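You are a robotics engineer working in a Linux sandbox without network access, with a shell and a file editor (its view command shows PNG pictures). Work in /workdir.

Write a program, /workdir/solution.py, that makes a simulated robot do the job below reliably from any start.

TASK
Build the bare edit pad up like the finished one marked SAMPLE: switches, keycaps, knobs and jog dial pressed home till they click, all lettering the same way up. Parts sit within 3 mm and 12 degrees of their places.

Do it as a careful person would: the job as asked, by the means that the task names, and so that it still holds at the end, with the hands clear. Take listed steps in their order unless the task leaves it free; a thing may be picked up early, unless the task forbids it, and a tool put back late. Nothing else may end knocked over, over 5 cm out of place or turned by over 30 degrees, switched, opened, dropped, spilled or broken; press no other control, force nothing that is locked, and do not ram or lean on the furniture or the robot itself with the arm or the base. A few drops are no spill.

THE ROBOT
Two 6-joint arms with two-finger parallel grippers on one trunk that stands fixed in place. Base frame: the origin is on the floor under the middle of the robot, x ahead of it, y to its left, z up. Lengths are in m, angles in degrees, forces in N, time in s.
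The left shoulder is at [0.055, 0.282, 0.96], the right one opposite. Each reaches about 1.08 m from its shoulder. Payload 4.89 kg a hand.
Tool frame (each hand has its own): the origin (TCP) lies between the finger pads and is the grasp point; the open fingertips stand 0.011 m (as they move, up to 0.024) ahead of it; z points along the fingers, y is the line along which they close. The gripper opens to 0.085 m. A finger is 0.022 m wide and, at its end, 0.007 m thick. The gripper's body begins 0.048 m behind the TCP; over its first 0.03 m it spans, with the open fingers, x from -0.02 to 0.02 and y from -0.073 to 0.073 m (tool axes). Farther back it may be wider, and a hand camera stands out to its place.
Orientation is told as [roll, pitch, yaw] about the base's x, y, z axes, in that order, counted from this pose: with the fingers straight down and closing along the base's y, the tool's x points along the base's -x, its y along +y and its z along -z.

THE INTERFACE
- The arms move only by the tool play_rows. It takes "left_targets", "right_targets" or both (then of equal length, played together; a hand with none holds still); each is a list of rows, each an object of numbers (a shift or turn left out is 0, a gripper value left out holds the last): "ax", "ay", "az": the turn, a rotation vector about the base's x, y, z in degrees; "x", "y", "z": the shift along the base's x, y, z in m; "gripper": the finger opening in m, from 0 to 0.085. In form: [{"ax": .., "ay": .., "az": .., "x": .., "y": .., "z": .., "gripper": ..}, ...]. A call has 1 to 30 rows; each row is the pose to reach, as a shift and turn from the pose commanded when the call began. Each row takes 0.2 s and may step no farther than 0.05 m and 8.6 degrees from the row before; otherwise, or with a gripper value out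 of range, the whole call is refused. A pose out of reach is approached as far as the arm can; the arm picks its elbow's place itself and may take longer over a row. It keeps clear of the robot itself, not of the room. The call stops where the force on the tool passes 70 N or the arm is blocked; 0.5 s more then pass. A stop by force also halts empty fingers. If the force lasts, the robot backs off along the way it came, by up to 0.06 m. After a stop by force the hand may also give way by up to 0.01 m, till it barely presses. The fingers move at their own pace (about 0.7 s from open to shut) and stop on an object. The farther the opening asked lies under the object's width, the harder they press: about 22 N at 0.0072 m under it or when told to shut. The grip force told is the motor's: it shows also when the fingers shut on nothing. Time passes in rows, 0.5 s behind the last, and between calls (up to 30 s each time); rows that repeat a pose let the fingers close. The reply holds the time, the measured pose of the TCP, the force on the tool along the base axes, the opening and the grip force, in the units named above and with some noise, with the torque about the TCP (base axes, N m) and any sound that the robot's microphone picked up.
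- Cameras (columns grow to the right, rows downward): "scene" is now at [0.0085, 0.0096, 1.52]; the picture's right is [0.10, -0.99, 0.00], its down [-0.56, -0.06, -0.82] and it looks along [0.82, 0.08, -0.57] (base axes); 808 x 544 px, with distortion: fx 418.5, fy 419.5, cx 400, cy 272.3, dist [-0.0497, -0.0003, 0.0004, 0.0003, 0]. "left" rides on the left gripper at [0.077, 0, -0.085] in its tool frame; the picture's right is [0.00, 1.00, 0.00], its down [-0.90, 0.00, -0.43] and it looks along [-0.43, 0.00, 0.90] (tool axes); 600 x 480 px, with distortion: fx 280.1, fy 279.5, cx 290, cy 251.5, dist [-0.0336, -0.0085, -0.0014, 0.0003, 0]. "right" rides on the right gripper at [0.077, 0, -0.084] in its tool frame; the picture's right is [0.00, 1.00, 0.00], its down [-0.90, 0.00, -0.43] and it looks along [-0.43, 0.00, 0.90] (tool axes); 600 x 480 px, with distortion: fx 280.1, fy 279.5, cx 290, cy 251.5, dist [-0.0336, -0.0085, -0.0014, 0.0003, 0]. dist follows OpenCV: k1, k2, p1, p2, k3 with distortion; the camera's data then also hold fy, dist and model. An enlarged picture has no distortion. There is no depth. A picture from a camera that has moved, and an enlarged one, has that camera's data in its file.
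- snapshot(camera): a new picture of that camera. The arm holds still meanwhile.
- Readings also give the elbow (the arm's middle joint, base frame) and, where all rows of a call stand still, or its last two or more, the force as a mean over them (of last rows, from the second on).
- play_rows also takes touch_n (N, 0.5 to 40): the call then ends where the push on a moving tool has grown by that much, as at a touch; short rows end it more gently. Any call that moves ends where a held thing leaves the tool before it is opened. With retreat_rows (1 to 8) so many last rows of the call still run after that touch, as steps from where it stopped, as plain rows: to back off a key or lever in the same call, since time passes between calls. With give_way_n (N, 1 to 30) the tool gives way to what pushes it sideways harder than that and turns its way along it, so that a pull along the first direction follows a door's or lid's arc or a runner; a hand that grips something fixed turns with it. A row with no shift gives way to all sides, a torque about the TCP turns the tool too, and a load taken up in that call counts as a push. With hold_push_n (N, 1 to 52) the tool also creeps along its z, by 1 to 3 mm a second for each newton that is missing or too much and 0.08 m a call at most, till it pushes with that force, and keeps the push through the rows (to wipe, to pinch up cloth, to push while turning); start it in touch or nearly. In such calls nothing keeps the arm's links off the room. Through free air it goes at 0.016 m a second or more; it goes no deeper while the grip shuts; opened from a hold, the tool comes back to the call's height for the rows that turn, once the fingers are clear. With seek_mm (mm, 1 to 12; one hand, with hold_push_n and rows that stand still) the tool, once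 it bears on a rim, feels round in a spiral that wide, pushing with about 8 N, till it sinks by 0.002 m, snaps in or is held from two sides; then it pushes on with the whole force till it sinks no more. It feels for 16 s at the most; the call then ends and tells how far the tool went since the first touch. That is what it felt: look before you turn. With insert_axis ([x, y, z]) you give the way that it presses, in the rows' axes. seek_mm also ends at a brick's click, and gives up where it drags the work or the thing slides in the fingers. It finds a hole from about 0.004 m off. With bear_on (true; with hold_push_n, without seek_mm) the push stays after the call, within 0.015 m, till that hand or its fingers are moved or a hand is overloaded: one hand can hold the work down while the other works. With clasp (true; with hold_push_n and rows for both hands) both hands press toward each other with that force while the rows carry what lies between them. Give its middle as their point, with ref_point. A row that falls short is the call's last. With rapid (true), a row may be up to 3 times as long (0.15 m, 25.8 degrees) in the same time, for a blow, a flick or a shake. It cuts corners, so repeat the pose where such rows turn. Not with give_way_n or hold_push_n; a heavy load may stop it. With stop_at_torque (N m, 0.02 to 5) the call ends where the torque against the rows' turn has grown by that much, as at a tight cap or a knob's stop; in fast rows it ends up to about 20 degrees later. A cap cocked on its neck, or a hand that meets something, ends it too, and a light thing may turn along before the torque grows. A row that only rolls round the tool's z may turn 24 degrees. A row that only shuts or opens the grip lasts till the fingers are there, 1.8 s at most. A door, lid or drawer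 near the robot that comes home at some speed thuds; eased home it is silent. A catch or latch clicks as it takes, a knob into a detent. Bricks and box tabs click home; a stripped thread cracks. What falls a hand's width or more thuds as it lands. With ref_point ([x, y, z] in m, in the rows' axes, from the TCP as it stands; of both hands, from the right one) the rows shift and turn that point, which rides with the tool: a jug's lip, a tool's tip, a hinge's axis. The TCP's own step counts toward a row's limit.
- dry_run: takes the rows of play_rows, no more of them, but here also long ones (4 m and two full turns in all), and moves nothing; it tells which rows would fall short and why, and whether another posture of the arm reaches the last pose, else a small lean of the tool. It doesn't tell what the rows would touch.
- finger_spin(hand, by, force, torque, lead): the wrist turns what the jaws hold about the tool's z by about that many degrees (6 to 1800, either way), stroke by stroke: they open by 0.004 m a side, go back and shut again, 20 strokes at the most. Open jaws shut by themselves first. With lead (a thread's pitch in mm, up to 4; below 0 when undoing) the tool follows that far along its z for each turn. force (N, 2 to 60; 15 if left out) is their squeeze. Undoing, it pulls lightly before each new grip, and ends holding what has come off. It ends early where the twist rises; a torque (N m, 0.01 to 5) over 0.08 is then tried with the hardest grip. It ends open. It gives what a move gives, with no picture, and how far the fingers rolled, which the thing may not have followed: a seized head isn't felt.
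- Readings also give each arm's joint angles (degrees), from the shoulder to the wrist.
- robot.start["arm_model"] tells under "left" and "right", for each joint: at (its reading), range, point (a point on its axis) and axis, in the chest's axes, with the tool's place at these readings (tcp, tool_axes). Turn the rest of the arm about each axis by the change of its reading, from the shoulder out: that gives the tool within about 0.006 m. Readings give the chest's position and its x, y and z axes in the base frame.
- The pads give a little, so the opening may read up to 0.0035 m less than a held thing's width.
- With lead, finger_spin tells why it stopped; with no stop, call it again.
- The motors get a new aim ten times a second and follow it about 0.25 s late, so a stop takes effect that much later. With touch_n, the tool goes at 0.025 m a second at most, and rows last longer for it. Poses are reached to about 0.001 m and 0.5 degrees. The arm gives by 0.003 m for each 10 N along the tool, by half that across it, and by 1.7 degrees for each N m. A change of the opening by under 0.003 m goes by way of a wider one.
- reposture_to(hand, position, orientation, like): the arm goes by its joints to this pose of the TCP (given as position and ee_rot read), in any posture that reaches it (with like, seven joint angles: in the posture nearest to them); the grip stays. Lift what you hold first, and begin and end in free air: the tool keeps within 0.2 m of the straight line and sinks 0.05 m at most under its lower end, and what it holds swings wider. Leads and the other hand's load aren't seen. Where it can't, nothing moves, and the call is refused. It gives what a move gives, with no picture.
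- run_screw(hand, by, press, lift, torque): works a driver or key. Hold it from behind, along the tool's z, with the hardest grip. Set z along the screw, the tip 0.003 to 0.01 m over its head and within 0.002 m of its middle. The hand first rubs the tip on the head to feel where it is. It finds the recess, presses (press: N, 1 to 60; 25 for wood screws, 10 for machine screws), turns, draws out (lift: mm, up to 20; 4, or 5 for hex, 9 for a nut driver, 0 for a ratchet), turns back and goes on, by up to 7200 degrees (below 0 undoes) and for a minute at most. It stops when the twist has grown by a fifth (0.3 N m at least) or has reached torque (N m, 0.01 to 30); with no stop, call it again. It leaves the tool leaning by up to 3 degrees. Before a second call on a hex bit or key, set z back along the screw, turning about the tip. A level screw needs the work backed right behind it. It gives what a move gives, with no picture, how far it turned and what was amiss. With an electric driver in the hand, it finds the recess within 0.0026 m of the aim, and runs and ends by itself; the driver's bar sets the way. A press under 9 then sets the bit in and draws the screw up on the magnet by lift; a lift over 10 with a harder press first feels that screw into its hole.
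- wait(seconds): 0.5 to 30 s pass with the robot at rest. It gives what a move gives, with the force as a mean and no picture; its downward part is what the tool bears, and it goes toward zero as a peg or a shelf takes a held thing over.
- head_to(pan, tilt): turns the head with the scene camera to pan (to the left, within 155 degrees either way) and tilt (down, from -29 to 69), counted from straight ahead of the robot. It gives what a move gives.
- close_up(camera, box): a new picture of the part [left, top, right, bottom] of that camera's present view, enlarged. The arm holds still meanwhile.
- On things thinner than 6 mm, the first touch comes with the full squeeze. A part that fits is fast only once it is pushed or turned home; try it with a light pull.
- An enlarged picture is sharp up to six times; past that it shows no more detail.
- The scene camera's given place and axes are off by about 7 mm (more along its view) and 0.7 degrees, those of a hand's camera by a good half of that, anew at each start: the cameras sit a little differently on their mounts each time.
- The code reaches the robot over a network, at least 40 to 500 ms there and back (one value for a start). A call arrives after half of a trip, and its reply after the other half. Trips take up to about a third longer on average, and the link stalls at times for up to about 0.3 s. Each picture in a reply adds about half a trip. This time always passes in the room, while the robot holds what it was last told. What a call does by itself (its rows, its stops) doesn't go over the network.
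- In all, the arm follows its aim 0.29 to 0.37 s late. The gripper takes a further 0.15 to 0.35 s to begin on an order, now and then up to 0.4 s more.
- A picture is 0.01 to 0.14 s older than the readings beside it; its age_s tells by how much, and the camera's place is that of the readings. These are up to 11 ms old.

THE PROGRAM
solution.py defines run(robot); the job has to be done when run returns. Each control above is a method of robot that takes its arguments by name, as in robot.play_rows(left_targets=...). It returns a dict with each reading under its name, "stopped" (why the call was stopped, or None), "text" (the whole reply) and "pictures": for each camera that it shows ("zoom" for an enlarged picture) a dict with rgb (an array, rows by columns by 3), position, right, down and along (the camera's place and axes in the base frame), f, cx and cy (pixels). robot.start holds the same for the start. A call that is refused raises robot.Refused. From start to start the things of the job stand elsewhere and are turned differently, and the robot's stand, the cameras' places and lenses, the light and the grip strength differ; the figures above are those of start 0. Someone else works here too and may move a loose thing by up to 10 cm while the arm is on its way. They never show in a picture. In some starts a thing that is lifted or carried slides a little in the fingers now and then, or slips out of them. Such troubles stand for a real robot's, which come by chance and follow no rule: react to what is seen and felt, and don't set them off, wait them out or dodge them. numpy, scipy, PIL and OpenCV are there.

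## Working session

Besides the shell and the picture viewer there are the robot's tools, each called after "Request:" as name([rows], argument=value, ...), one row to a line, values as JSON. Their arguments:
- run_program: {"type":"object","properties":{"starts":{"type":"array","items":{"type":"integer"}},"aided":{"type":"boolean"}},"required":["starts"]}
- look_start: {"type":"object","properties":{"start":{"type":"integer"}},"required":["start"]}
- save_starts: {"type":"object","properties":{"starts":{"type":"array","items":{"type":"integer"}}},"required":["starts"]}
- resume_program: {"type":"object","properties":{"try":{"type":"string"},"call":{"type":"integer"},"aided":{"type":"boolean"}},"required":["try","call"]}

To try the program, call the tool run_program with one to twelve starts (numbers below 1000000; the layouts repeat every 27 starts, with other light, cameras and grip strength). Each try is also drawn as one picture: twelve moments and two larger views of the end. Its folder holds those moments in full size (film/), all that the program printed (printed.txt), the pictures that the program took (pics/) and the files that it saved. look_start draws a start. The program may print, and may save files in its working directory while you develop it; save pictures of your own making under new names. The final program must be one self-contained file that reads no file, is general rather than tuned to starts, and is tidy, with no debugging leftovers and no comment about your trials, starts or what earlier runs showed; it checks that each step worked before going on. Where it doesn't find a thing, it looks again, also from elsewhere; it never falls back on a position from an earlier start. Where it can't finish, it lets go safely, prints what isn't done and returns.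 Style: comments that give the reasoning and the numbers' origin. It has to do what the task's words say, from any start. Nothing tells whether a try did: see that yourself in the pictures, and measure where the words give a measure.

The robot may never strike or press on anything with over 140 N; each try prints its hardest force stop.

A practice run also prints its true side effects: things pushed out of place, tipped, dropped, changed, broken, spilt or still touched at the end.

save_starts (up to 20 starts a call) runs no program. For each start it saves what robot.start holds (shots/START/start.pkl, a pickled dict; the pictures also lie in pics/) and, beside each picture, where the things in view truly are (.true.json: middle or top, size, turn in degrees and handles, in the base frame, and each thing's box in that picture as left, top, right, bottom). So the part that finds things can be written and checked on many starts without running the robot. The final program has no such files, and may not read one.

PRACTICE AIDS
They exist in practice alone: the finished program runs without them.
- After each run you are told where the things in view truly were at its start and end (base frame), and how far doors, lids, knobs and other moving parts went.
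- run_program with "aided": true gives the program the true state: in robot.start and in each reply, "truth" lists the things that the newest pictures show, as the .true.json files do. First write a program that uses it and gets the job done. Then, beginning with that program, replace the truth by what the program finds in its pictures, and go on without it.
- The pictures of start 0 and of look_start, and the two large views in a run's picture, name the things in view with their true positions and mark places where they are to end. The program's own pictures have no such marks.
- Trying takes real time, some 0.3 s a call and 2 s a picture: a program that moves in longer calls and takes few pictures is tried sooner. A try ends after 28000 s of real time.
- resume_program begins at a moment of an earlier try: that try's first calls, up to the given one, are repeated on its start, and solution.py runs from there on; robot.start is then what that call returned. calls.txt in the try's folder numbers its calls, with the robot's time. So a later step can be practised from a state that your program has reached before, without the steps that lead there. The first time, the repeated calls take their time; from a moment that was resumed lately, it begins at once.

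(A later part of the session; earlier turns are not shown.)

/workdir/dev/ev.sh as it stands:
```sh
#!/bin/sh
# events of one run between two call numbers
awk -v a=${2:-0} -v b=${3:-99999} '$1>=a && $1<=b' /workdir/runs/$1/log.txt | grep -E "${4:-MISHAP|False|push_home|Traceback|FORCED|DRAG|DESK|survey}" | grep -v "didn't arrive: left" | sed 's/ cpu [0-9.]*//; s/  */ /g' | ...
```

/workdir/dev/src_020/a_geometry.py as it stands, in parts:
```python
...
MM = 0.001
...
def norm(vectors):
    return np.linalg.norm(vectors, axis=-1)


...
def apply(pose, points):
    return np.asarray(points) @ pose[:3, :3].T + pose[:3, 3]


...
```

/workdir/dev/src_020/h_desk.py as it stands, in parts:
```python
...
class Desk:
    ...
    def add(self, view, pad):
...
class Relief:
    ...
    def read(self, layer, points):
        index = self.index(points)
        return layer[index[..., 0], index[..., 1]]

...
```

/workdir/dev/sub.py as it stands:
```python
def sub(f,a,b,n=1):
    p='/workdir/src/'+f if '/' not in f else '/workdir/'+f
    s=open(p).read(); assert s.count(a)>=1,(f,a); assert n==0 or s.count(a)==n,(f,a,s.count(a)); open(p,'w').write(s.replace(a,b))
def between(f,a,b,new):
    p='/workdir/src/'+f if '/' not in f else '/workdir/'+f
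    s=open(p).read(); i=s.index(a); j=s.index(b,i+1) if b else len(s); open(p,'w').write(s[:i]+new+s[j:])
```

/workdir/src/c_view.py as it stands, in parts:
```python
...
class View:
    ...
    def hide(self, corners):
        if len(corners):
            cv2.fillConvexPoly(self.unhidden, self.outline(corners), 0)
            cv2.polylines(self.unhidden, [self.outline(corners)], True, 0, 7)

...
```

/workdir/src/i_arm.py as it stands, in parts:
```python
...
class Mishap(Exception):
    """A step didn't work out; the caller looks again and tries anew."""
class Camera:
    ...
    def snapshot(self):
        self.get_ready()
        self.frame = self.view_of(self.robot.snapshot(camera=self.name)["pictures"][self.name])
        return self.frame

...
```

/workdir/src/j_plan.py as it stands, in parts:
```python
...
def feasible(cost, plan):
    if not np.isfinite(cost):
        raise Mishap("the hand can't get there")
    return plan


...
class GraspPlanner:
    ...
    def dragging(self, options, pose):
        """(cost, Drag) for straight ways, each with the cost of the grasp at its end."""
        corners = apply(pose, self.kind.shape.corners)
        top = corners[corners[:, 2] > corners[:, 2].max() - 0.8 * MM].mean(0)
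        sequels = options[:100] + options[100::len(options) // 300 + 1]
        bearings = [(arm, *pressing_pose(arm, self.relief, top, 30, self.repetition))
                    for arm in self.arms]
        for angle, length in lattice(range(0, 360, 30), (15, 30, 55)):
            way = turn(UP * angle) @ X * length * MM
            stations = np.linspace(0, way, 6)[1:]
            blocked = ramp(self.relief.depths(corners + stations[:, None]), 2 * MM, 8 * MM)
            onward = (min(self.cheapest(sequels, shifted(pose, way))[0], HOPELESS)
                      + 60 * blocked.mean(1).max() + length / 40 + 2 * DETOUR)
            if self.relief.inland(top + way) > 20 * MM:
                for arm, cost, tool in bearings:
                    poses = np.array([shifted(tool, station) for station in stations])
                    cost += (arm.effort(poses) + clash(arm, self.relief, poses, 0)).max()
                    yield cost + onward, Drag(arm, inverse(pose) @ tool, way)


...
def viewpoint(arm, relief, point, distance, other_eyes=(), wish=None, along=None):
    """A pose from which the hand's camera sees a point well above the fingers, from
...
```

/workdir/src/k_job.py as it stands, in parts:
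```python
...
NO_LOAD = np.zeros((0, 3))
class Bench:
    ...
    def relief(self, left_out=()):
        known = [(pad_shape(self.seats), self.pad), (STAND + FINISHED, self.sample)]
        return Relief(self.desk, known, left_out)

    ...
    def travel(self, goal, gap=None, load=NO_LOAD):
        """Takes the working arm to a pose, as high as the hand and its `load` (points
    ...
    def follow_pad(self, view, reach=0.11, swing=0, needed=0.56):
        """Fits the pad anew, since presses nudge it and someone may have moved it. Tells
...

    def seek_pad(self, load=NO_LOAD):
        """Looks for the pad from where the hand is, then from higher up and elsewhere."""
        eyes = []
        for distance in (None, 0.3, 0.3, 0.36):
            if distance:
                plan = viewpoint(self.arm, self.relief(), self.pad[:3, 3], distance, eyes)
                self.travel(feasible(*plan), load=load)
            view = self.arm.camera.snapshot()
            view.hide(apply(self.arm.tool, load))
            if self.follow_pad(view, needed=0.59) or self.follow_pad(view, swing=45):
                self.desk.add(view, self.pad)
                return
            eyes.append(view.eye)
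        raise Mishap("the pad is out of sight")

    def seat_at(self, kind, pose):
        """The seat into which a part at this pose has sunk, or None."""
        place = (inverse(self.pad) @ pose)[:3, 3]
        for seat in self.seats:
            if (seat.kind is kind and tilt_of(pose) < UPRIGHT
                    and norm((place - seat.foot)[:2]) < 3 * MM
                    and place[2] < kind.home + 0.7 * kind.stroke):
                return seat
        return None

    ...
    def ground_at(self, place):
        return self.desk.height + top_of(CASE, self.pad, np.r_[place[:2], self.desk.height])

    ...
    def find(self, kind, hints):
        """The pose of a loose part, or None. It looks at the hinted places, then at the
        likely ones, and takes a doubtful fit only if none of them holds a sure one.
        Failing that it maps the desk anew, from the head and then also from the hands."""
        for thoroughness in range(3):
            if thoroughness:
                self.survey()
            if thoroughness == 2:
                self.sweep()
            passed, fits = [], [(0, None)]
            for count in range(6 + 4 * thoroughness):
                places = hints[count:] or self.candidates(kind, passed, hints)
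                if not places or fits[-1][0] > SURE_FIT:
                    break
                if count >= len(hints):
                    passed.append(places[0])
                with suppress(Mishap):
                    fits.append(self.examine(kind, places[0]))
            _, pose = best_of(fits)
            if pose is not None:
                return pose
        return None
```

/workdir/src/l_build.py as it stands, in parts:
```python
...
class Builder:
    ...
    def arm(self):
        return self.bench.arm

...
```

```bash
cd /workdir && export OMP_NUM_THREADS=1 && (timeout 570 python dev/mock.py 3 0.1 > /tmp/m1.txt 2>&1 & timeout 570 python dev/mock.py 4 0.3 > /tmp/m2.txt 2>&1; wait); for k in 1 2; do tail -n 4 /tmp/m$k.txt; done; grep -hE "MISHAP|MOCK" /tmp/mock[34]/log.txt | cut -c1-100 | uniq | head -30
```

```text
The pad is built up.
mock 3 seated 19 cap yaws [0, 0, 0, 0, 0, 0, 0, 0] clock 769
The pad is built up.
mock 4 seated 19 cap yaws [-1, 0, 0, 0, 0, 0, 0, 0] clock 795
 118   106 MOCK moved switch
 316   275 MOCK moved pad
 385   347 MOCK moved pad
 389   355 MOCK hits pad -10.6
 390   356 MOCK hits pad -8.8
 391   357 MOCK hits pad -8.8
 391   357 MOCK hits pad -8.5
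 424   390 MOCK drop purple keycap [773.2 -74.6 789. ] yaw 11.8 tilt 92.0
 424   393 MISHAP the arm didn't arrive: left the tool
 432   398 MOCK moved red keycap
 447   411 MOCK drop purple keycap [777.  -35.8 791. ] yaw 78.8 tilt 92.0
 447   413 MISHAP the arm didn't arrive: left the tool
 463   425 MOCK hits desk
 464   426 MOCK hits desk
  21     9 MOCK moved switch
 100    80 MOCK drop switch [832.8 165.6 810.5] yaw 90.0 tilt 77.0
 100    84 MISHAP the arm didn't arrive: left the tool
 415   360 MOCK moved knob
 470   420 MOCK drop blue keycap [742.6 -81.6 780. ] yaw 166.0 tilt 0.0
 470   422 MISHAP the arm didn't arrive: left the tool
 491   438 MOCK hits white keycap -1.7
 568   504 MOCK moved pad
 629   553 MOCK hits green keycap -2.0
 629   553 MOCK hits green keycap -4.0
 647   569 MOCK drop green keycap [783.8 143.7 804.1] yaw -97.8 tilt 0.0
 647   571 MISHAP the arm didn't arrive: left the tool
 800   713 MOCK drop knob [853.  184.4 804.1] yaw -68.4 tilt 0.0
 800   716 MISHAP the arm didn't arrive: left the tool
```

```bash
cd /workdir; grep -H "    pad .* True" runs/0[12][5-90]*/log.txt | sed 's/\[/ /g; s/\]/ /g' | awk '{if ($9*$9+$10*$10>16) print $1,$2,$9,$10,$12}'; dev/ev.sh 020_start17 425 575 "id switch|grasp|MISHAP|FORCED|truth key|set down|picked" 140
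```

```text
runs/016_start117/log.txt: 492 -2.4 3.4 0.89
runs/019_start23/log.txt: 974 3.2 -3.1 -2.15
runs/020_start17/log.txt: 75 1.9 30.4 0.16
runs/020_start18/log.txt:1106 1951 57.5 0. cpu
runs/020_start18/log.txt:1135 2015 -58.2 0. cpu
 429 634 id switch [425, 429] [877.9 285.4 787.5] -> switch q 0.84 [877.6 285. 780.1] yaw 0.0 tilt 0.0
 429 634 grasp switch left cost 0.0 seat slant 0 lean 0 tip [0. 0. 6.4] stretch 0.724 roll 0 clash 0.0
 436 649 picked switch gap 15.5
 439 654 truth key switch [777. 209. 842.] -179.0 0
 440 657 MISHAP the hand was stopped on its way down
 445 665 set down [710.2 215.2 787.4]
 448 668 truth key switch [710. 215. 788.] -179.0 0
 448 668 truth key switch [776. 209. 810.] 138.0 47
 453 674 id switch [449, 453] [777.4 208. 787.5] -> switch q 0.70 [770.6 208.9 803.7] yaw 70.3 tilt 43.3
 454 674 grasp switch left cost 10.8 DESK tilt 0 slant 22 lean 29 tip [0. 4.5 3.4] stretch 0.700 roll -23 clash 8.8
 462 692 MISHAP the hand was stopped on its way down
 471 701 id switch [467, 471] [775.7 209.2 808.5] -> switch q 0.79 [770.1 208.3 804.6] yaw 68.8 tilt 46.8
 472 701 grasp switch left DRAG [-47.6 -27.5 0. ] slant 0 lean 47 tip [-6.9 6.9 10.8] stretch 0.642 roll 51 clash 0.0
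 487 730 id switch [483, 487] [709.8 214.7 787.5] -> switch q 0.90 [710.3 215.4 780.1] yaw 0.5 tilt 0.0
 487 730 grasp switch left cost 0.0 seat slant 0 lean 0 tip [-0. -0. 6.4] stretch 0.576 roll -83 clash 0.0
 495 746 picked switch gap 15.6
 498 749 truth key switch [776. 208. 842.] -179.0 0
 499 752 MISHAP the hand was stopped on its way down
 504 760 set down [711.4 215.7 787.5]
 512 769 id switch [508, 512] [777.1 207.8 787.5] -> switch q 0.67 [771. 208.6 802.5] yaw 67.8 tilt 40.4
 513 769 grasp switch left DRAG [-47.6 -27.5 0. ] slant 0 lean 40 tip [-6.9 6.9 10.8] stretch 0.642 roll -69 clash 0.0
 524 795 truth key switch [773. 209. 811.] 158.0 7
 529 800 id switch [525, 529] [711.7 212.8 787.5] -> switch q 0.82 [711.3 214.8 780.1] yaw 0.7 tilt 0.0
 529 800 grasp switch left cost 0.0 seat slant 0 lean 0 tip [0. 0. 6.4] stretch 0.577 roll 7 clash 0.0
 540 819 picked switch gap 15.2
 543 823 truth key switch [778. 206. 841.] -90.0 0
 544 826 MISHAP the hand was stopped on its way down
 549 834 set down [709.3 214.7 787.2]
 552 837 truth key switch [709. 214. 788.] -90.0 0
 557 841 id switch [553, 557] [772.8 209.6 811.5] -> switch q 0.86 [771.3 209. 803.4] yaw 70.3 tilt 11.9
 558 841 grasp switch left cost 6.5 DESK tilt 0 slant 41 lean 35 tip [-2.2 0. 8. ] stretch 0.719 roll 61 clash 1.3
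 569 864 picked switch gap 15.7
 573 872 set down [832.3 313.6 787.9]
```

```bash
cd /workdir && export OMP_NUM_THREADS=1 && cat > /tmp/e.py <<'E'
exec(open('/workdir/dev/sub.py').read())
between('k_job.py','    def seek_pad(','    def seat_at(','''    def seek_pad(self, load=NO_LOAD):
        """Looks for the pad from where the hand is. That view may show little of it, so
        if it seems to have moved, or doesn't show, others follow from higher up."""
        eyes, before = [], self.pad
        for distance in (None, 0.3, 0.3, 0.36):
            if distance:
                plan = viewpoint(self.arm, self.relief(), self.pad[:3, 3], distance, eyes)
                self.travel(feasible(*plan), load=load)
            view = self.arm.camera.snapshot()
            view.hide(apply(self.arm.tool, load))
            found = self.follow_pad(view, needed=0.59) or self.follow_pad(view, swing=45)
            if found and (distance or norm((self.pad - before)[:3, 3]) < 6 * MM):
                self.desk.add(view, self.pad)
                return
            eyes.append(view.eye)
        raise Mishap("the pad is out of sight")

''')
sub('k_job.py','''        for thoroughness in range(3):
''','''        hints = sorted(hints, key=lambda place: self.ground_at(place) == self.desk.height)
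        for thoroughness in range(3):
''')
sub('k_job.py','''        """The pose of a loose part, or None. It looks at the hinted places, then at the
        likely ones, and takes a doubtful fit only if none of them holds a sure one.
        Failing that it maps the desk anew, from the head and then also from the hands."""''','''        """The pose of a loose part, or None. It looks at the hinted places, first at those
        on the pad, where a stray part is in the way; then at the likely ones. It takes a
        doubtful fit only if none of them holds a sure one. Failing that it maps the desk
        anew, from the head and then also from the hands."""''')
sub('j_plan.py','(15, 30, 55)','(15, 30, 48)')
E
python /tmp/e.py && dev/build.sh dev/debug.py; rm -rf runs/00* runs/01[0-4]*
```

```text
2284 solution.py
```

Request:
run_program(starts=[121,122,123,124,125,126,127,128,129,130,131,132])

```text
start 121: the program ran to its end; ended at 1252 s after 885 calls; force stops 0; side effects: none; picture: runs/022_start121/film.png
truly, at the start (base frame, m): bare edit pad middle [0.845, 0.05, 0.798], turned -90.0 degrees; key switch middle [0.886, 0.204, 0.787], turned 38.0 degrees; rec keycap middle [0.757, 0.156, 0.786], turned -59.0 degrees; key switch middle [0.939, 0.096, 0.787], turned -121.0 degrees; play keycap middle [0.773, -0.217, 0.786], turned -47.0 degrees; key switch middle [0.929, 0.298, 0.787], turned 32.0 degrees; stop keycap middle [0.732, -0.206, 0.786], turned -51.0 degrees; key switch middle [0.761, 0.093, 0.787], turned 121.0 degrees; loop keycap middle [0.943, -0.073, 0.786], turned -50.0 degrees; key switch middle [0.737, 0.23, 0.787], turned -128.0 degrees; undo keycap middle [0.744, 0.014, 0.786], turned -101.0 degrees; key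 switch middle [0.857, 0.355, 0.787], turned -176.0 degrees; mark keycap middle [0.749, -0.255, 0.786], turned 180.0 degrees; key switch middle [0.733, 0.288, 0.787], turned 77.0 degrees; solo keycap middle [0.735, -0.03, 0.786], turned 113.0 degrees; key switch middle [0.872, 0.27, 0.787], turned 44.0 degrees
truly, at the end (base frame, m): bare edit pad middle [0.844, 0.05, 0.798], turned -90.0 degrees; rec keycap middle [0.824, 0.124, 0.817], turned -89.0 degrees; key switch middle [0.864, 0.078, 0.807], turned 180.0 degrees; play keycap middle [0.824, 0.101, 0.817], turned -90.0 degrees; key switch middle [0.824, 0.124, 0.807], turned 0.0 degrees; stop keycap middle [0.824, 0.078, 0.817], turned -90.0 degrees; key switch middle [0.864, 0.124, 0.807], turned 90.0 degrees; loop keycap middle [0.824, 0.055, 0.817], turned -90.0 degrees; key switch middle [0.824, 0.055, 0.807], turned -180.0 degrees; undo keycap middle [0.864, 0.124, 0.817], turned -90.0 degrees; mark keycap middle [0.864, 0.101, 0.817], turned -90.0 degrees; key switch middle [0.824, 0.078, 0.807], turned 0.0 degrees; solo keycap middle [0.864, 0.078, 0.817], turned -90.0 degrees; key switch middle [0.864, 0.055, 0.807], turned 90.0 degrees; save keycap middle [0.864, 0.055, 0.817], turned -90.0 degrees; small pad knob middle [0.874, -0.024, 0.814], turned -82.0 degrees
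The pad is built up.

start 122: the program ran to its end; ended at 1200 s after 898 calls; force stops 0; side effects: none; picture: runs/022_start122/film.png
truly, at the start (base frame, m): bare edit pad middle [0.895, 0.1, 0.798], turned -90.0 degrees; key switch middle [0.907, 0.266, 0.787], turned -107.0 degrees; rec keycap middle [0.831, -0.055, 0.786], turned -97.0 degrees; key switch middle [0.787, 0.297, 0.787], turned -65.0 degrees; play keycap middle [0.786, -0.223, 0.786], turned 95.0 degrees; key switch middle [0.774, 0.387, 0.787], turned 32.0 degrees; stop keycap middle [0.833, -0.185, 0.786], turned 114.0 degrees; key switch middle [0.943, 0.226, 0.787], turned 28.0 degrees; loop keycap middle [0.806, 0.078, 0.786], turned 142.0 degrees; key switch middle [0.807, 0.183, 0.787], turned -145.0 degrees; undo keycap middle [0.773, -0.007, 0.786], turned -173.0 degrees; key switch middle [0.875, 0.431, 0.787], turned -101.0 degrees; mark keycap middle [0.991, -0.01, 0.786], turned -133.0 degrees; key switch middle [0.767, 0.189, 0.787], turned 106.0 degrees; solo keycap middle [0.786, -0.103, 0.786], turned -63.0 degrees; key switch middle [0.981, 0.37, 0.787], turned -49.0 degrees
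truly, at the end (base frame, m): bare edit pad middle [0.895, 0.1, 0.798], turned -90.0 degrees; key switch middle [0.875, 0.128, 0.807], turned -180.0 degrees; rec keycap middle [0.875, 0.174, 0.817], turned -90.0 degrees; key switch middle [0.875, 0.105, 0.807], turned 0.0 degrees; play keycap middle [0.875, 0.151, 0.817], turned -90.0 degrees; stop keycap middle [0.875, 0.128, 0.817], turned -90.0 degrees; key switch middle [0.915, 0.105, 0.807], turned -90.0 degrees; loop keycap middle [0.875, 0.105, 0.817], turned -90.0 degrees; undo keycap middle [0.915, 0.174, 0.817], turned -90.0 degrees; mark keycap middle [0.915, 0.151, 0.817], turned -90.0 degrees; key switch middle [0.915, 0.174, 0.807], turned 90.0 degrees; solo keycap middle [0.915, 0.128, 0.817], turned -90.0 degrees; save keycap middle [0.915, 0.105, 0.817], turned -90.0 degrees; small pad knob middle [0.924, 0.064, 0.814], turned 151.0 degrees; small pad knob middle [0.924, 0.026, 0.814], turned -120.0 degrees; jog dial middle [0.878, 0.045, 0.814], turned 91.0 degrees
The pad is built up.

start 123: the program ran to its end; ended at 1491 s after 880 calls; force stops 0; side effects: none; picture: runs/022_start123/film.png
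truly, at the start (base frame, m): bare edit pad middle [0.895, 0.1, 0.798], turned -90.0 degrees; key switch middle [0.867, 0.455, 0.787], turned -5.0 degrees; rec keycap middle [0.996, 0.189, 0.786], turned -121.0 degrees; key switch middle [0.978, 0.084, 0.787], turned 134.0 degrees; play keycap middle [0.844, -0.127, 0.786], turned 177.0 degrees; key switch middle [0.836, -0.041, 0.787], turned 27.0 degrees; stop keycap middle [0.822, -0.252, 0.786], turned -48.0 degrees; key switch middle [0.916, 0.23, 0.787], turned 117.0 degrees; loop keycap middle [0.997, 0.14, 0.786], turned -35.0 degrees; key switch middle [0.878, 0.39, 0.787], turned 6.0 degrees; undo keycap middle [0.946, -0.308, 0.786], turned -127.0 degrees; key switch middle [0.974, 0.42, 0.787], turned -119.0 degrees; mark keycap middle [0.981, 0.008, 0.786], turned 63.0 degrees; key switch middle [0.81, 0.126, 0.787], turned 134.0 degrees; solo keycap middle [0.808, 0.044, 0.786], turned 117.0 degrees; key switch middle [0.965, 0.231, 0.787], turned 115.0 degrees
truly, at the end (base frame, m): bare edit pad middle [0.895, 0.1, 0.798], turned -90.0 degrees; rec keycap middle [0.875, 0.174, 0.817], turned -90.0 degrees; play keycap middle [0.875, 0.151, 0.817], turned -90.0 degrees; stop keycap middle [0.875, 0.128, 0.817], turned -90.0 degrees; key switch middle [0.915, 0.128, 0.807], turned 180.0 degrees; loop keycap middle [0.875, 0.105, 0.817], turned -90.0 degrees; key switch middle [0.875, 0.105, 0.807], turned 0.0 degrees; undo keycap middle [0.915, 0.174, 0.817], turned -90.0 degrees; mark keycap middle [0.915, 0.151, 0.817], turned -90.0 degrees; key switch middle [0.915, 0.174, 0.807], turned 180.0 degrees; solo keycap middle [0.915, 0.128, 0.817], turned -90.0 degrees; key switch middle [0.915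, 0.105, 0.807], turned 0.0 degrees; save keycap middle [0.915, 0.105, 0.817], turned -91.0 degrees; small pad knob middle [0.924, 0.064, 0.814], turned 55.0 degrees; small pad knob middle [0.924, 0.026, 0.814], turned 87.0 degrees; jog dial middle [0.878, 0.045, 0.814], turned 1.0 degrees
The pad is built up.

start 124: the program ran to its end; ended at 1397 s after 888 calls; force stops 0; side effects: none; picture: runs/022_start124/film.png
truly, at the start (base frame, m): bare edit pad middle [0.846, 0.189, 0.798], turned -90.0 degrees; key switch middle [0.734, 0.508, 0.787], turned -145.0 degrees; rec keycap middle [0.708, 0.1, 0.786], turned 71.0 degrees; key switch middle [0.692, 0.051, 0.787], turned 159.0 degrees; play keycap middle [0.747, -0.232, 0.786], turned 78.0 degrees; key switch middle [0.826, 0.497, 0.787], turned 8.0 degrees; stop keycap middle [0.785, 0.063, 0.786], turned 48.0 degrees; key switch middle [0.748, 0.277, 0.787], turned -137.0 degrees; loop keycap middle [0.683, 0.253, 0.786], turned 93.0 degrees; key switch middle [0.751, 0.121, 0.787], turned 141.0 degrees; undo keycap middle [0.711, -0.187, 0.786], turned 108.0 degrees; key switch middle [0.71, 0.583, 0.787], turned 42.0 degrees; mark keycap middle [0.73, -0.058, 0.786], turned -84.0 degrees; key switch middle [0.83, 0.334, 0.787], turned -56.0 degrees; solo keycap middle [0.747, 0.181, 0.786], turned 14.0 degrees; key switch middle [0.672, 0.165, 0.787], turned -128.0 degrees
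truly, at the end (base frame, m): bare edit pad middle [0.845, 0.189, 0.798], turned -89.0 degrees; key switch middle [0.824, 0.263, 0.807], turned -180.0 degrees; rec keycap middle [0.824, 0.263, 0.817], turned -89.0 degrees; key switch middle [0.865, 0.194, 0.807], turned 91.0 degrees; play keycap middle [0.824, 0.24, 0.817], turned -90.0 degrees; stop keycap middle [0.825, 0.217, 0.817], turned -89.0 degrees; key switch middle [0.864, 0.24, 0.807], turned -90.0 degrees; loop keycap middle [0.825, 0.194, 0.817], turned -90.0 degrees; key switch middle [0.864, 0.263, 0.807], turned -179.0 degrees; undo keycap middle [0.864, 0.263, 0.817], turned -90.0 degrees; mark keycap middle [0.864, 0.24, 0.817], turned -89.0 degrees; key switch middle [0.865, 0.217, 0.807], turned 1.0 degrees; solo keycap middle [0.865, 0.217, 0.817], turned -90.0 degrees; save keycap middle [0.865, 0.194, 0.817], turned -90.0 degrees; small pad knob middle [0.875, 0.115, 0.814], turned 104.0 degrees; small pad knob middle [0.875, 0.153, 0.814], turned -106.0 degrees
The pad is built up.

start 125: the program ran to its end; ended at 1253 s after 817 calls; force stops 0; side effects: none; picture: runs/022_start125/film.png
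truly, at the start (base frame, m): bare edit pad middle [0.795, 0.15, 0.798], turned -90.0 degrees; key switch middle [0.687, 0.245, 0.787], turned -1.0 degrees; rec keycap middle [0.77, 0.012, 0.786], turned 61.0 degrees; key switch middle [0.892, 0.097, 0.787], turned 176.0 degrees; play keycap middle [0.742, -0.144, 0.786], turned 90.0 degrees; key switch middle [0.873, 0.227, 0.787], turned -159.0 degrees; stop keycap middle [0.755, -0.098, 0.786], turned 9.0 degrees; key switch middle [0.83, 0.31, 0.787], turned 76.0 degrees; loop keycap middle [0.682, 0.067, 0.786], turned -85.0 degrees; key switch middle [0.678, 0.293, 0.787], turned 118.0 degrees; undo keycap middle [0.812, -0.248, 0.786], turned -57.0 degrees; key switch middle [0.883, 0.269, 0.787], turned 106.0 degrees; mark keycap middle [0.884, 0.143, 0.786], turned 161.0 degrees; key switch middle [0.816, 0.363, 0.787], turned -110.0 degrees; solo keycap middle [0.727, -0.047, 0.786], turned -50.0 degrees; key switch middle [0.729, -0.006, 0.787], turned 129.0 degrees
truly, at the end (base frame, m): bare edit pad middle [0.795, 0.15, 0.798], turned -90.0 degrees; rec keycap middle [0.775, 0.224, 0.817], turned -90.0 degrees; key switch middle [0.815, 0.224, 0.807], turned 180.0 degrees; play keycap middle [0.775, 0.201, 0.817], turned -90.0 degrees; key switch middle [0.775, 0.224, 0.807], turned 180.0 degrees; stop keycap middle [0.775, 0.178, 0.817], turned -90.0 degrees; loop keycap middle [0.775, 0.155, 0.817], turned -90.0 degrees; undo keycap middle [0.815, 0.224, 0.817], turned -90.0 degrees; mark keycap middle [0.815, 0.201, 0.817], turned -90.0 degrees; solo keycap middle [0.815, 0.178, 0.817], turned -90.0 degrees; save keycap middle [0.815, 0.155, 0.817], turned -90.0 degrees; small pad knob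 middle [0.824, 0.114, 0.814], turned -93.0 degrees; small pad knob middle [0.824, 0.076, 0.814], turned 173.0 degrees; jog dial middle [0.778, 0.095, 0.814], turned -108.0 degrees; a two piano key middle [0.536, -0.567, 0.67], turned to -0.0 degrees (shut 0.0, open 3.0); g two piano key middle [0.536, -0.542, 0.67], turned to -0.0 degrees (shut 0.0, open 3.0)
truly, parts that move: a two piano key turns from 0 (shut) to 3 (open) degrees: -0 at the start, -0 to -0 on the way, -0 at the end; g two piano key turns from 0 (shut) to 3 (open) degrees: -0 at the start, -0 to -0 on the way, -0 at the end
The pad is built up.

start 126: the program ran to its end; ended at 1314 s after 989 calls; force stops 0; side effects: none; picture: runs/022_start126/film.png
truly, at the start (base frame, m): bare edit pad middle [0.845, 0.05, 0.798], turned -90.0 degrees; key switch middle [0.741, 0.121, 0.787], turned 2.0 degrees; rec keycap middle [0.811, -0.116, 0.786], turned -51.0 degrees; key switch middle [0.886, 0.327, 0.787], turned 170.0 degrees; play keycap middle [0.934, -0.328, 0.786], turned 85.0 degrees; key switch middle [0.731, 0.157, 0.787], turned 163.0 degrees; stop keycap middle [0.818, -0.33, 0.786], turned -22.0 degrees; key switch middle [0.933, 0.244, 0.787], turned 38.0 degrees; loop keycap middle [0.725, -0.145, 0.786], turned 62.0 degrees; key switch middle [0.871, 0.234, 0.787], turned 149.0 degrees; undo keycap middle [0.793, -0.178, 0.786], turned -52.0 degrees; key switch middle [0.942, -0.007, 0.787], turned 76.0 degrees; mark keycap middle [0.864, -0.347, 0.786], turned 101.0 degrees; key switch middle [0.911, 0.196, 0.787], turned -44.0 degrees; solo keycap middle [0.748, -0.041, 0.786], turned 131.0 degrees; key switch middle [0.942, 0.083, 0.787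], turned 45.0 degrees
truly, at the end (base frame, m): bare edit pad middle [0.844, 0.05, 0.798], turned -89.0 degrees; key switch middle [0.824, 0.055, 0.807], turned -89.0 degrees; rec keycap middle [0.823, 0.124, 0.817], turned -90.0 degrees; key switch middle [0.823, 0.078, 0.807], turned 90.0 degrees; play keycap middle [0.823, 0.101, 0.817], turned -89.0 degrees; key switch middle [0.863, 0.124, 0.807], turned -180.0 degrees; stop keycap middle [0.823, 0.078, 0.817], turned -89.0 degrees; key switch middle [0.823, 0.101, 0.807], turned 90.0 degrees; loop keycap middle [0.824, 0.055, 0.817], turned -90.0 degrees; key switch middle [0.823, 0.124, 0.807], turned -180.0 degrees; undo keycap middle [0.863, 0.124, 0.817], turned -90.0 degrees; mark keycap middle [0.863, 0.101, 0.817], turned -90.0 degrees; key switch middle [0.864, 0.055, 0.807], turned -90.0 degrees; solo keycap middle [0.863, 0.078, 0.817], turned -90.0 degrees; save keycap middle [0.864, 0.055, 0.817], turned -90.0 degrees; small pad knob middle [0.873, -0.024, 0.814], turned -17.0 degrees
The pad is built up.

start 127: the program ran to its end; ended at 1394 s after 890 calls; force stops 0; side effects: none; picture: runs/022_start127/film.png
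truly, at the start (base frame, m): bare edit pad middle [0.862, 0.0, 0.798], turned 56.0 degrees; key switch middle [0.87, 0.355, 0.787], turned -24.0 degrees; rec keycap middle [0.865, -0.172, 0.786], turned -77.0 degrees; key switch middle [0.948, 0.382, 0.787], turned 4.0 degrees; play keycap middle [0.827, -0.382, 0.786], turned 85.0 degrees; key switch middle [0.847, 0.309, 0.787], turned -133.0 degrees; stop keycap middle [0.824, -0.177, 0.786], turned -139.0 degrees; key switch middle [0.995, 0.043, 0.787], turned -149.0 degrees; loop keycap middle [0.799, -0.138, 0.786], turned -80.0 degrees; key switch middle [0.799, 0.309, 0.787], turned 100.0 degrees; undo keycap middle [0.86, -0.294, 0.786], turned -92.0 degrees; key switch middle [0.921, 0.201, 0.787], turned 95.0 degrees; mark keycap middle [0.822, -0.291, 0.786], turned -19.0 degrees; key switch middle [0.991, -0.056, 0.787], turned 112.0 degrees; solo keycap middle [0.782, -0.207, 0.786], turned 91.0 degrees; key switch middle [0.777, 0.179, 0.787], turned 172.0 degrees
truly, at the end (base frame, m): bare edit pad middle [0.861, 0.0, 0.798], turned 56.0 degrees; key switch middle [0.849, -0.053, 0.807], turned -34.0 degrees; rec keycap middle [0.836, -0.072, 0.817], turned 56.0 degrees; key switch middle [0.836, -0.072, 0.807], turned -34.0 degrees; play keycap middle [0.849, -0.053, 0.817], turned 56.0 degrees; key switch middle [0.862, -0.034, 0.807], turned -34.0 degrees; stop keycap middle [0.862, -0.034, 0.817], turned 56.0 degrees; key switch middle [0.842, 0.007, 0.807], turned -124.0 degrees; loop keycap middle [0.875, -0.015, 0.817], turned 56.0 degrees; key switch middle [0.875, -0.015, 0.807], turned 146.0 degrees; undo keycap middle [0.803, -0.05, 0.817], turned 56.0 degrees; key switch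 middle [0.829, -0.012, 0.807], turned 146.0 degrees; mark keycap middle [0.816, -0.031, 0.817], turned 56.0 degrees; key switch middle [0.803, -0.05, 0.807], turned 145.0 degrees; solo keycap middle [0.829, -0.012, 0.817], turned 56.0 degrees; key switch middle [0.816, -0.031, 0.807], turned -124.0 degrees
The pad is built up.

start 128: the program ran to its end; ended at 1174 s after 801 calls; force stops 0; side effects: none; picture: runs/022_start128/film.png
truly, at the start (base frame, m): bare edit pad middle [0.795, 0.1, 0.798], turned -90.0 degrees; key switch middle [0.693, 0.18, 0.787], turned 119.0 degrees; rec keycap middle [0.7, -0.003, 0.786], turned 44.0 degrees; key switch middle [0.881, 0.207, 0.787], turned -136.0 degrees; play keycap middle [0.715, -0.08, 0.786], turned 96.0 degrees; key switch middle [0.864, 0.475, 0.787], turned -149.0 degrees; stop keycap middle [0.851, -0.25, 0.786], turned 83.0 degrees; key switch middle [0.89, 0.133, 0.787], turned -135.0 degrees; loop keycap middle [0.693, 0.113, 0.786], turned -63.0 degrees; key switch middle [0.794, 0.469, 0.787], turned 120.0 degrees; undo keycap middle [0.718, -0.122, 0.786], turned 126.0 degrees; key switch middle [0.885, 0.327, 0.787], turned 76.0 degrees; mark keycap middle [0.744, -0.279, 0.786], turned 23.0 degrees; key switch middle [0.874, 0.375, 0.787], turned -65.0 degrees; solo keycap middle [0.672, -0.105, 0.786], turned -42.0 degrees; key switch middle [0.706, 0.409, 0.787], turned -124.0 degrees
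truly, at the end (base frame, m): bare edit pad middle [0.794, 0.1, 0.798], turned -90.0 degrees; key switch middle [0.814, 0.174, 0.807], turned 91.0 degrees; rec keycap middle [0.774, 0.174, 0.817], turned -90.0 degrees; key switch middle [0.814, 0.105, 0.807], turned -180.0 degrees; play keycap middle [0.774, 0.151, 0.817], turned -90.0 degrees; stop keycap middle [0.774, 0.128, 0.817], turned -90.0 degrees; key switch middle [0.814, 0.128, 0.807], turned -179.0 degrees; loop keycap middle [0.774, 0.105, 0.817], turned -90.0 degrees; undo keycap middle [0.814, 0.174, 0.817], turned -90.0 degrees; key switch middle [0.814, 0.151, 0.807], turned 0.0 degrees; mark keycap middle [0.814, 0.151, 0.817], turned -90.0 degrees; solo keycap middle [0.814, 0.128, 0.817], turned -90.0 degrees; key switch middle [0.774, 0.105, 0.807], turned 180.0 degrees; save keycap middle [0.814, 0.105, 0.817], turned -90.0 degrees; small pad knob middle [0.824, 0.026, 0.814], turned 34.0 degrees; small pad knob middle [0.823, 0.064, 0.814], turned -30.0 degrees
The pad is built up.

start 129: the program ran to its end; ended at 1178 s after 922 calls; force stops 0; side effects: none; picture: runs/022_start129/film.png
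truly, at the start (base frame, m): bare edit pad middle [0.795, 0.05, 0.798], turned -90.0 degrees; key switch middle [0.71, -0.033, 0.787], turned -120.0 degrees; rec keycap middle [0.811, 0.175, 0.786], turned -16.0 degrees; key switch middle [0.887, 0.099, 0.787], turned -34.0 degrees; play keycap middle [0.745, -0.243, 0.786], turned 82.0 degrees; key switch middle [0.683, 0.278, 0.787], turned 49.0 degrees; stop keycap middle [0.746, -0.147, 0.786], turned 19.0 degrees; key switch middle [0.672, 0.205, 0.787], turned 62.0 degrees; loop keycap middle [0.883, 0.004, 0.786], turned -135.0 degrees; key switch middle [0.884, 0.135, 0.787], turned -19.0 degrees; undo keycap middle [0.885, -0.047, 0.786], turned 23.0 degrees; key switch middle [0.866, 0.217, 0.787], turned 70.0 degrees; mark keycap middle [0.692, -0.312, 0.786], turned -103.0 degrees; key switch middle [0.707, 0.047, 0.787], turned 114.0 degrees; solo keycap middle [0.718, 0.119, 0.786], turned 2.0 degrees; key switch middle [0.686, -0.1, 0.787], turned -156.0 degrees
truly, at the end (base frame, m): bare edit pad middle [0.794, 0.05, 0.798], turned -90.0 degrees; key switch middle [0.774, 0.055, 0.807], turned -180.0 degrees; rec keycap middle [0.774, 0.124, 0.817], turned -90.0 degrees; key switch middle [0.814, 0.078, 0.807], turned -89.0 degrees; play keycap middle [0.774, 0.101, 0.817], turned -89.0 degrees; stop keycap middle [0.774, 0.078, 0.817], turned -89.0 degrees; loop keycap middle [0.774, 0.055, 0.817], turned -89.0 degrees; key switch middle [0.814, 0.055, 0.807], turned -89.0 degrees; undo keycap middle [0.814, 0.124, 0.817], turned -90.0 degrees; mark keycap middle [0.814, 0.101, 0.817], turned -90.0 degrees; key switch middle [0.814, 0.124, 0.807], turned 91.0 degrees; solo keycap middle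 [0.814, 0.078, 0.817], turned -90.0 degrees; key switch middle [0.814, 0.101, 0.807], turned -180.0 degrees; save keycap middle [0.814, 0.055, 0.817], turned -89.0 degrees; small pad knob middle [0.823, 0.014, 0.814], turned 16.0 degrees; small pad knob middle [0.823, -0.024, 0.814], turned -43.0 degrees
The pad is built up.

start 130: the program ran to its end; ended at 1247 s after 837 calls; force stops 0; side effects: none; picture: runs/022_start130/film.png
truly, at the start (base frame, m): bare edit pad middle [0.845, 0.15, 0.798], turned -90.0 degrees; key switch middle [0.886, 0.296, 0.787], turned -101.0 degrees; rec keycap middle [0.751, 0.079, 0.786], turned -32.0 degrees; key switch middle [0.774, 0.467, 0.787], turned -47.0 degrees; play keycap middle [0.789, -0.176, 0.786], turned 82.0 degrees; key switch middle [0.833, 0.453, 0.787], turned 53.0 degrees; stop keycap middle [0.745, -0.214, 0.786], turned -127.0 degrees; key switch middle [0.746, 0.538, 0.787], turned 114.0 degrees; loop keycap middle [0.949, 0.172, 0.786], turned -157.0 degrees; key switch middle [0.927, 0.261, 0.787], turned 160.0 degrees; undo keycap middle [0.775, -0.1, 0.786], turned -177.0 degrees; key switch middle [0.92, 0.452, 0.787], turned -58.0 degrees; mark keycap middle [0.76, 0.235, 0.786], turned -54.0 degrees; key switch middle [0.763, 0.188, 0.787], turned -14.0 degrees; solo keycap middle [0.727, 0.023, 0.786], turned 86.0 degrees; key switch middle [0.738, 0.348, 0.787], turned -74.0 degrees
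truly, at the end (base frame, m): bare edit pad middle [0.845, 0.15, 0.798], turned -90.0 degrees; key switch middle [0.864, 0.178, 0.807], turned 180.0 degrees; rec keycap middle [0.824, 0.224, 0.817], turned -90.0 degrees; key switch middle [0.824, 0.224, 0.807], turned -90.0 degrees; play keycap middle [0.824, 0.201, 0.817], turned -90.0 degrees; stop keycap middle [0.824, 0.178, 0.817], turned -91.0 degrees; key switch middle [0.865, 0.155, 0.807], turned 0.0 degrees; loop keycap middle [0.825, 0.155, 0.817], turned -90.0 degrees; key switch middle [0.864, 0.201, 0.807], turned 90.0 degrees; undo keycap middle [0.864, 0.224, 0.817], turned -91.0 degrees; mark keycap middle [0.864, 0.201, 0.817], turned -90.0 degrees; key switch middle [0.864, 0.224, 0.807], turned 0.0 degrees; solo keycap middle [0.864, 0.178, 0.817], turned -90.0 degrees; save keycap middle [0.865, 0.155, 0.817], turned -91.0 degrees; small pad knob middle [0.874, 0.076, 0.814], turned -48.0 degrees; small pad knob middle [0.874, 0.114, 0.814], turned 29.0 degrees
The pad is built up.

start 131: the program ran to its end; ended at 1413 s after 878 calls; force stops 0; side effects: none; picture: runs/022_start131/film.png
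truly, at the start (base frame, m): bare edit pad middle [0.895, 0.1, 0.798], turned -90.0 degrees; key switch middle [0.949, 0.235, 0.787], turned -126.0 degrees; rec keycap middle [0.804, 0.132, 0.786], turned -117.0 degrees; key switch middle [0.877, -0.046, 0.787], turned -121.0 degrees; play keycap middle [0.814, 0.171, 0.786], turned -21.0 degrees; key switch middle [0.907, 0.428, 0.787], turned -169.0 degrees; stop keycap middle [0.814, -0.314, 0.786], turned 70.0 degrees; key switch middle [0.81, -0.039, 0.787], turned -9.0 degrees; loop keycap middle [0.775, -0.067, 0.786], turned -87.0 degrees; undo keycap middle [0.77, -0.218, 0.786], turned 141.0 degrees; key switch middle [0.928, 0.29, 0.787], turned 97.0 degrees; mark keycap middle [0.81, -0.152, 0.786], turned 32.0 degrees; key switch middle [0.767, 0.288, 0.787], turned 154.0 degrees; solo keycap middle [0.819, -0.072, 0.786], turned -91.0 degrees; key switch middle [0.988, -0.002, 0.787], turned -23.0 degrees; save keycap middle [0.986, 0.066, 0.786], turned 124.0 degrees
truly, at the end (base frame, m): bare edit pad middle [0.895, 0.1, 0.798], turned -90.0 degrees; key switch middle [0.915, 0.151, 0.807], turned 179.0 degrees; rec keycap middle [0.875, 0.174, 0.817], turned -91.0 degrees; key switch middle [0.915, 0.174, 0.807], turned -91.0 degrees; play keycap middle [0.875, 0.151, 0.817], turned -91.0 degrees; key switch middle [0.875, 0.128, 0.807], turned 89.0 degrees; stop keycap middle [0.875, 0.128, 0.817], turned -91.0 degrees; key switch middle [0.875, 0.151, 0.807], turned -1.0 degrees; loop keycap middle [0.875, 0.105, 0.817], turned -91.0 degrees; key switch middle [0.875, 0.174, 0.807], turned -91.0 degrees; undo keycap middle [0.915, 0.174, 0.817], turned -91.0 degrees; key switch middle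 [0.875, 0.105, 0.807], turned -1.0 degrees; mark keycap middle [0.915, 0.151, 0.817], turned -91.0 degrees; key switch middle [0.915, 0.128, 0.807], turned 90.0 degrees; solo keycap middle [0.915, 0.128, 0.817], turned -91.0 degrees; key switch middle [0.915, 0.105, 0.807], turned -90.0 degrees
truly, parts that move: f two piano key turns from 0 (shut) to 3 (open) degrees: -0 at the start, -0 to -0 on the way, -0 at the end
The pad is built up.

start 132: the program ran to its end; ended at 1463 s after 862 calls; force stops 0; side effects: none; picture: runs/022_start132/film.png
truly, at the start (base frame, m): bare edit pad middle [0.845, 0.05, 0.798], turned -90.0 degrees; key switch middle [0.914, 0.404, 0.787], turned -8.0 degrees; rec keycap middle [0.714, 0.015, 0.786], turned 92.0 degrees; key switch middle [0.908, 0.215, 0.787], turned 150.0 degrees; play keycap middle [0.763, 0.003, 0.786], turned 105.0 degrees; key switch middle [0.752, 0.041, 0.787], turned 103.0 degrees; stop keycap middle [0.749, -0.155, 0.786], turned 32.0 degrees; key switch middle [0.77, 0.084, 0.787], turned -8.0 degrees; loop keycap middle [0.737, -0.061, 0.786], turned -133.0 degrees; key switch middle [0.889, 0.272, 0.787], turned -120.0 degrees; undo keycap middle [0.792, -0.261, 0.786], turned 104.0 degrees; key switch middle [0.945, 0.136, 0.787], turned -57.0 degrees; mark keycap middle [0.803, -0.21, 0.786], turned 95.0 degrees; key switch middle [0.924, -0.034, 0.787], turned -158.0 degrees; solo keycap middle [0.727, 0.101, 0.786], turned -171.0 degrees; key switch middle [0.715, 0.148, 0.787], turned -4.0 degrees
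truly, at the end (base frame, m): bare edit pad middle [0.844, 0.05, 0.798], turned -90.0 degrees; key switch middle [0.824, 0.124, 0.807], turned 0.0 degrees; rec keycap middle [0.824, 0.124, 0.817], turned -90.0 degrees; key switch middle [0.864, 0.078, 0.807], turned 90.0 degrees; play keycap middle [0.824, 0.101, 0.817], turned -89.0 degrees; key switch middle [0.864, 0.124, 0.807], turned 90.0 degrees; stop keycap middle [0.824, 0.078, 0.817], turned -90.0 degrees; loop keycap middle [0.824, 0.055, 0.817], turned -90.0 degrees; key switch middle [0.864, 0.055, 0.807], turned -180.0 degrees; undo keycap middle [0.864, 0.124, 0.817], turned -90.0 degrees; key switch middle [0.864, 0.101, 0.807], turned 0.0 degrees; mark keycap middle [0.864, 0.101, 0.817], turned -90.0 degrees; key switch middle [0.824, 0.078, 0.807], turned -90.0 degrees; solo keycap middle [0.864, 0.078, 0.817], turned -90.0 degrees; key switch middle [0.824, 0.055, 0.807], turned -90.0 degrees; save keycap middle [0.864, 0.055, 0.817], turned -90.0 degrees
The pad is built up.
```

```bash
cd /workdir && cp -r src dev/src_022 && ls && ls dev && cat dev/odd.sh && cat dev/build.sh && dev/odd.sh 022 | head -120
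```

```text
dev
pics
runs
shots
solution.py
src
start0
ba.py
base.py
build.sh
cal.pkl
cal0.pkl
debug.py
ev.sh
exp.py
exp_drag.py
exp_hand.py
kin.py
load.py
mkset.py
mock.py
mont.py
odd.sh
reach.py
set.pkl
src_015
src_016
src_019
src_020
src_022
sub.py
t.py
tcal.py
tcls.py
tcls2.py
tcol.py
tdesk.py
tdim.py
tg.py
tid.py
tpad.py
tpad2.py
tpad3.py
trank.py
tri.py
tsam.py
tsam2.py
tstand.py
xa.py
xb.py
#!/bin/sh
# unusual events of runs
for f in /workdir/runs/$1*/log.txt; do echo "== $f  nothing: $(grep -c nothing $f) setdowns: $(grep -c 'set down' $f) surveys: $(grep -c survey $f)"; grep -E "MISHAP|False|push_home|Traceback|  ! " $f | grep -vE "it sank and bears again.*snap|the force on the tool changed" | cut -c1-${2:-150}; done
#!/bin/sh
cd /workdir; cat $(LC_ALL=C ls src/*.py) "$@" > solution.py; python -c "import solution" && wc -l solution.py
== /workdir/runs/022_start121/log.txt  nothing: 5 setdowns: 4 surveys: 2
 275   391 MISHAP the fingers didn't close on its sides
== /workdir/runs/022_start122/log.txt  nothing: 15 setdowns: 4 surveys: 2
 561   750 MISHAP it has slid in the fingers
 637   854    ! play_rows stopped in row 10 (right hand): the held thing left the tool; the comm []
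 637   854 MISHAP the arm didn't arrive: stopped in row 10 (right hand): the held thing left the tool; the commanded pose is now the measured one
 715   960   push_home black keycap True
 818  1102   push_home knob True
== /workdir/runs/022_start123/log.txt  nothing: 10 setdowns: 5 surveys: 2
 125   212 MISHAP it is no longer where it was
 515   875    ! play_rows stopped in row 11 (left hand): the held thing left the tool; the comma []
 515   875 MISHAP the arm didn't arrive: stopped in row 11 (left hand): the held thing left the tool; the commanded pose is now the measured one
== /workdir/runs/022_start124/log.txt  nothing: 7 setdowns: 4 surveys: 2
 508   788 MISHAP it has slid in the fingers
 535   834 MISHAP the fingers didn't close on its sides
== /workdir/runs/022_start125/log.txt  nothing: 7 setdowns: 2 surveys: 2
 223   352 MISHAP it is no longer where it was
 557   868   push_home red keycap True
 600   935   push_home green keycap True
== /workdir/runs/022_start126/log.txt  nothing: 5 setdowns: 6 surveys: 2
  65    90 MISHAP it is no longer where it was
 635   837 MISHAP the hand was stopped on its way down
== /workdir/runs/022_start127/log.txt  nothing: 10 setdowns: 6 surveys: 2
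 166   259 MISHAP it is no longer where it was
== /workdir/runs/022_start128/log.txt  nothing: 5 setdowns: 2 surveys: 2
== /workdir/runs/022_start129/log.txt  nothing: 7 setdowns: 4 surveys: 2
 137   178    ! play_rows stopped in row 10 (left hand): the held thing left the tool; the comma []
 137   178 MISHAP the arm didn't arrive: stopped in row 10 (left hand): the held thing left the tool; the commanded pose is now the measured one
 259   335 MISHAP it is no longer where it was
 503   660   push_home orange keycap True
 574   743   push_home white keycap True
 711   915   push_home black keycap True
 804  1040 MISHAP it has slid in the fingers
== /workdir/runs/022_start130/log.txt  nothing: 7 setdowns: 3 surveys: 2
 435   644   push_home purple keycap True
 660   991 MISHAP it has slid in the fingers
== /workdir/runs/022_start131/log.txt  nothing: 7 setdowns: 6 surveys: 2
== /workdir/runs/022_start132/log.txt  nothing: 7 setdowns: 6 surveys: 2
 342   577 MISHAP it is no longer where it was
 472   810 MISHAP it has slid in the fingers
 547   933   push_home purple keycap True
```

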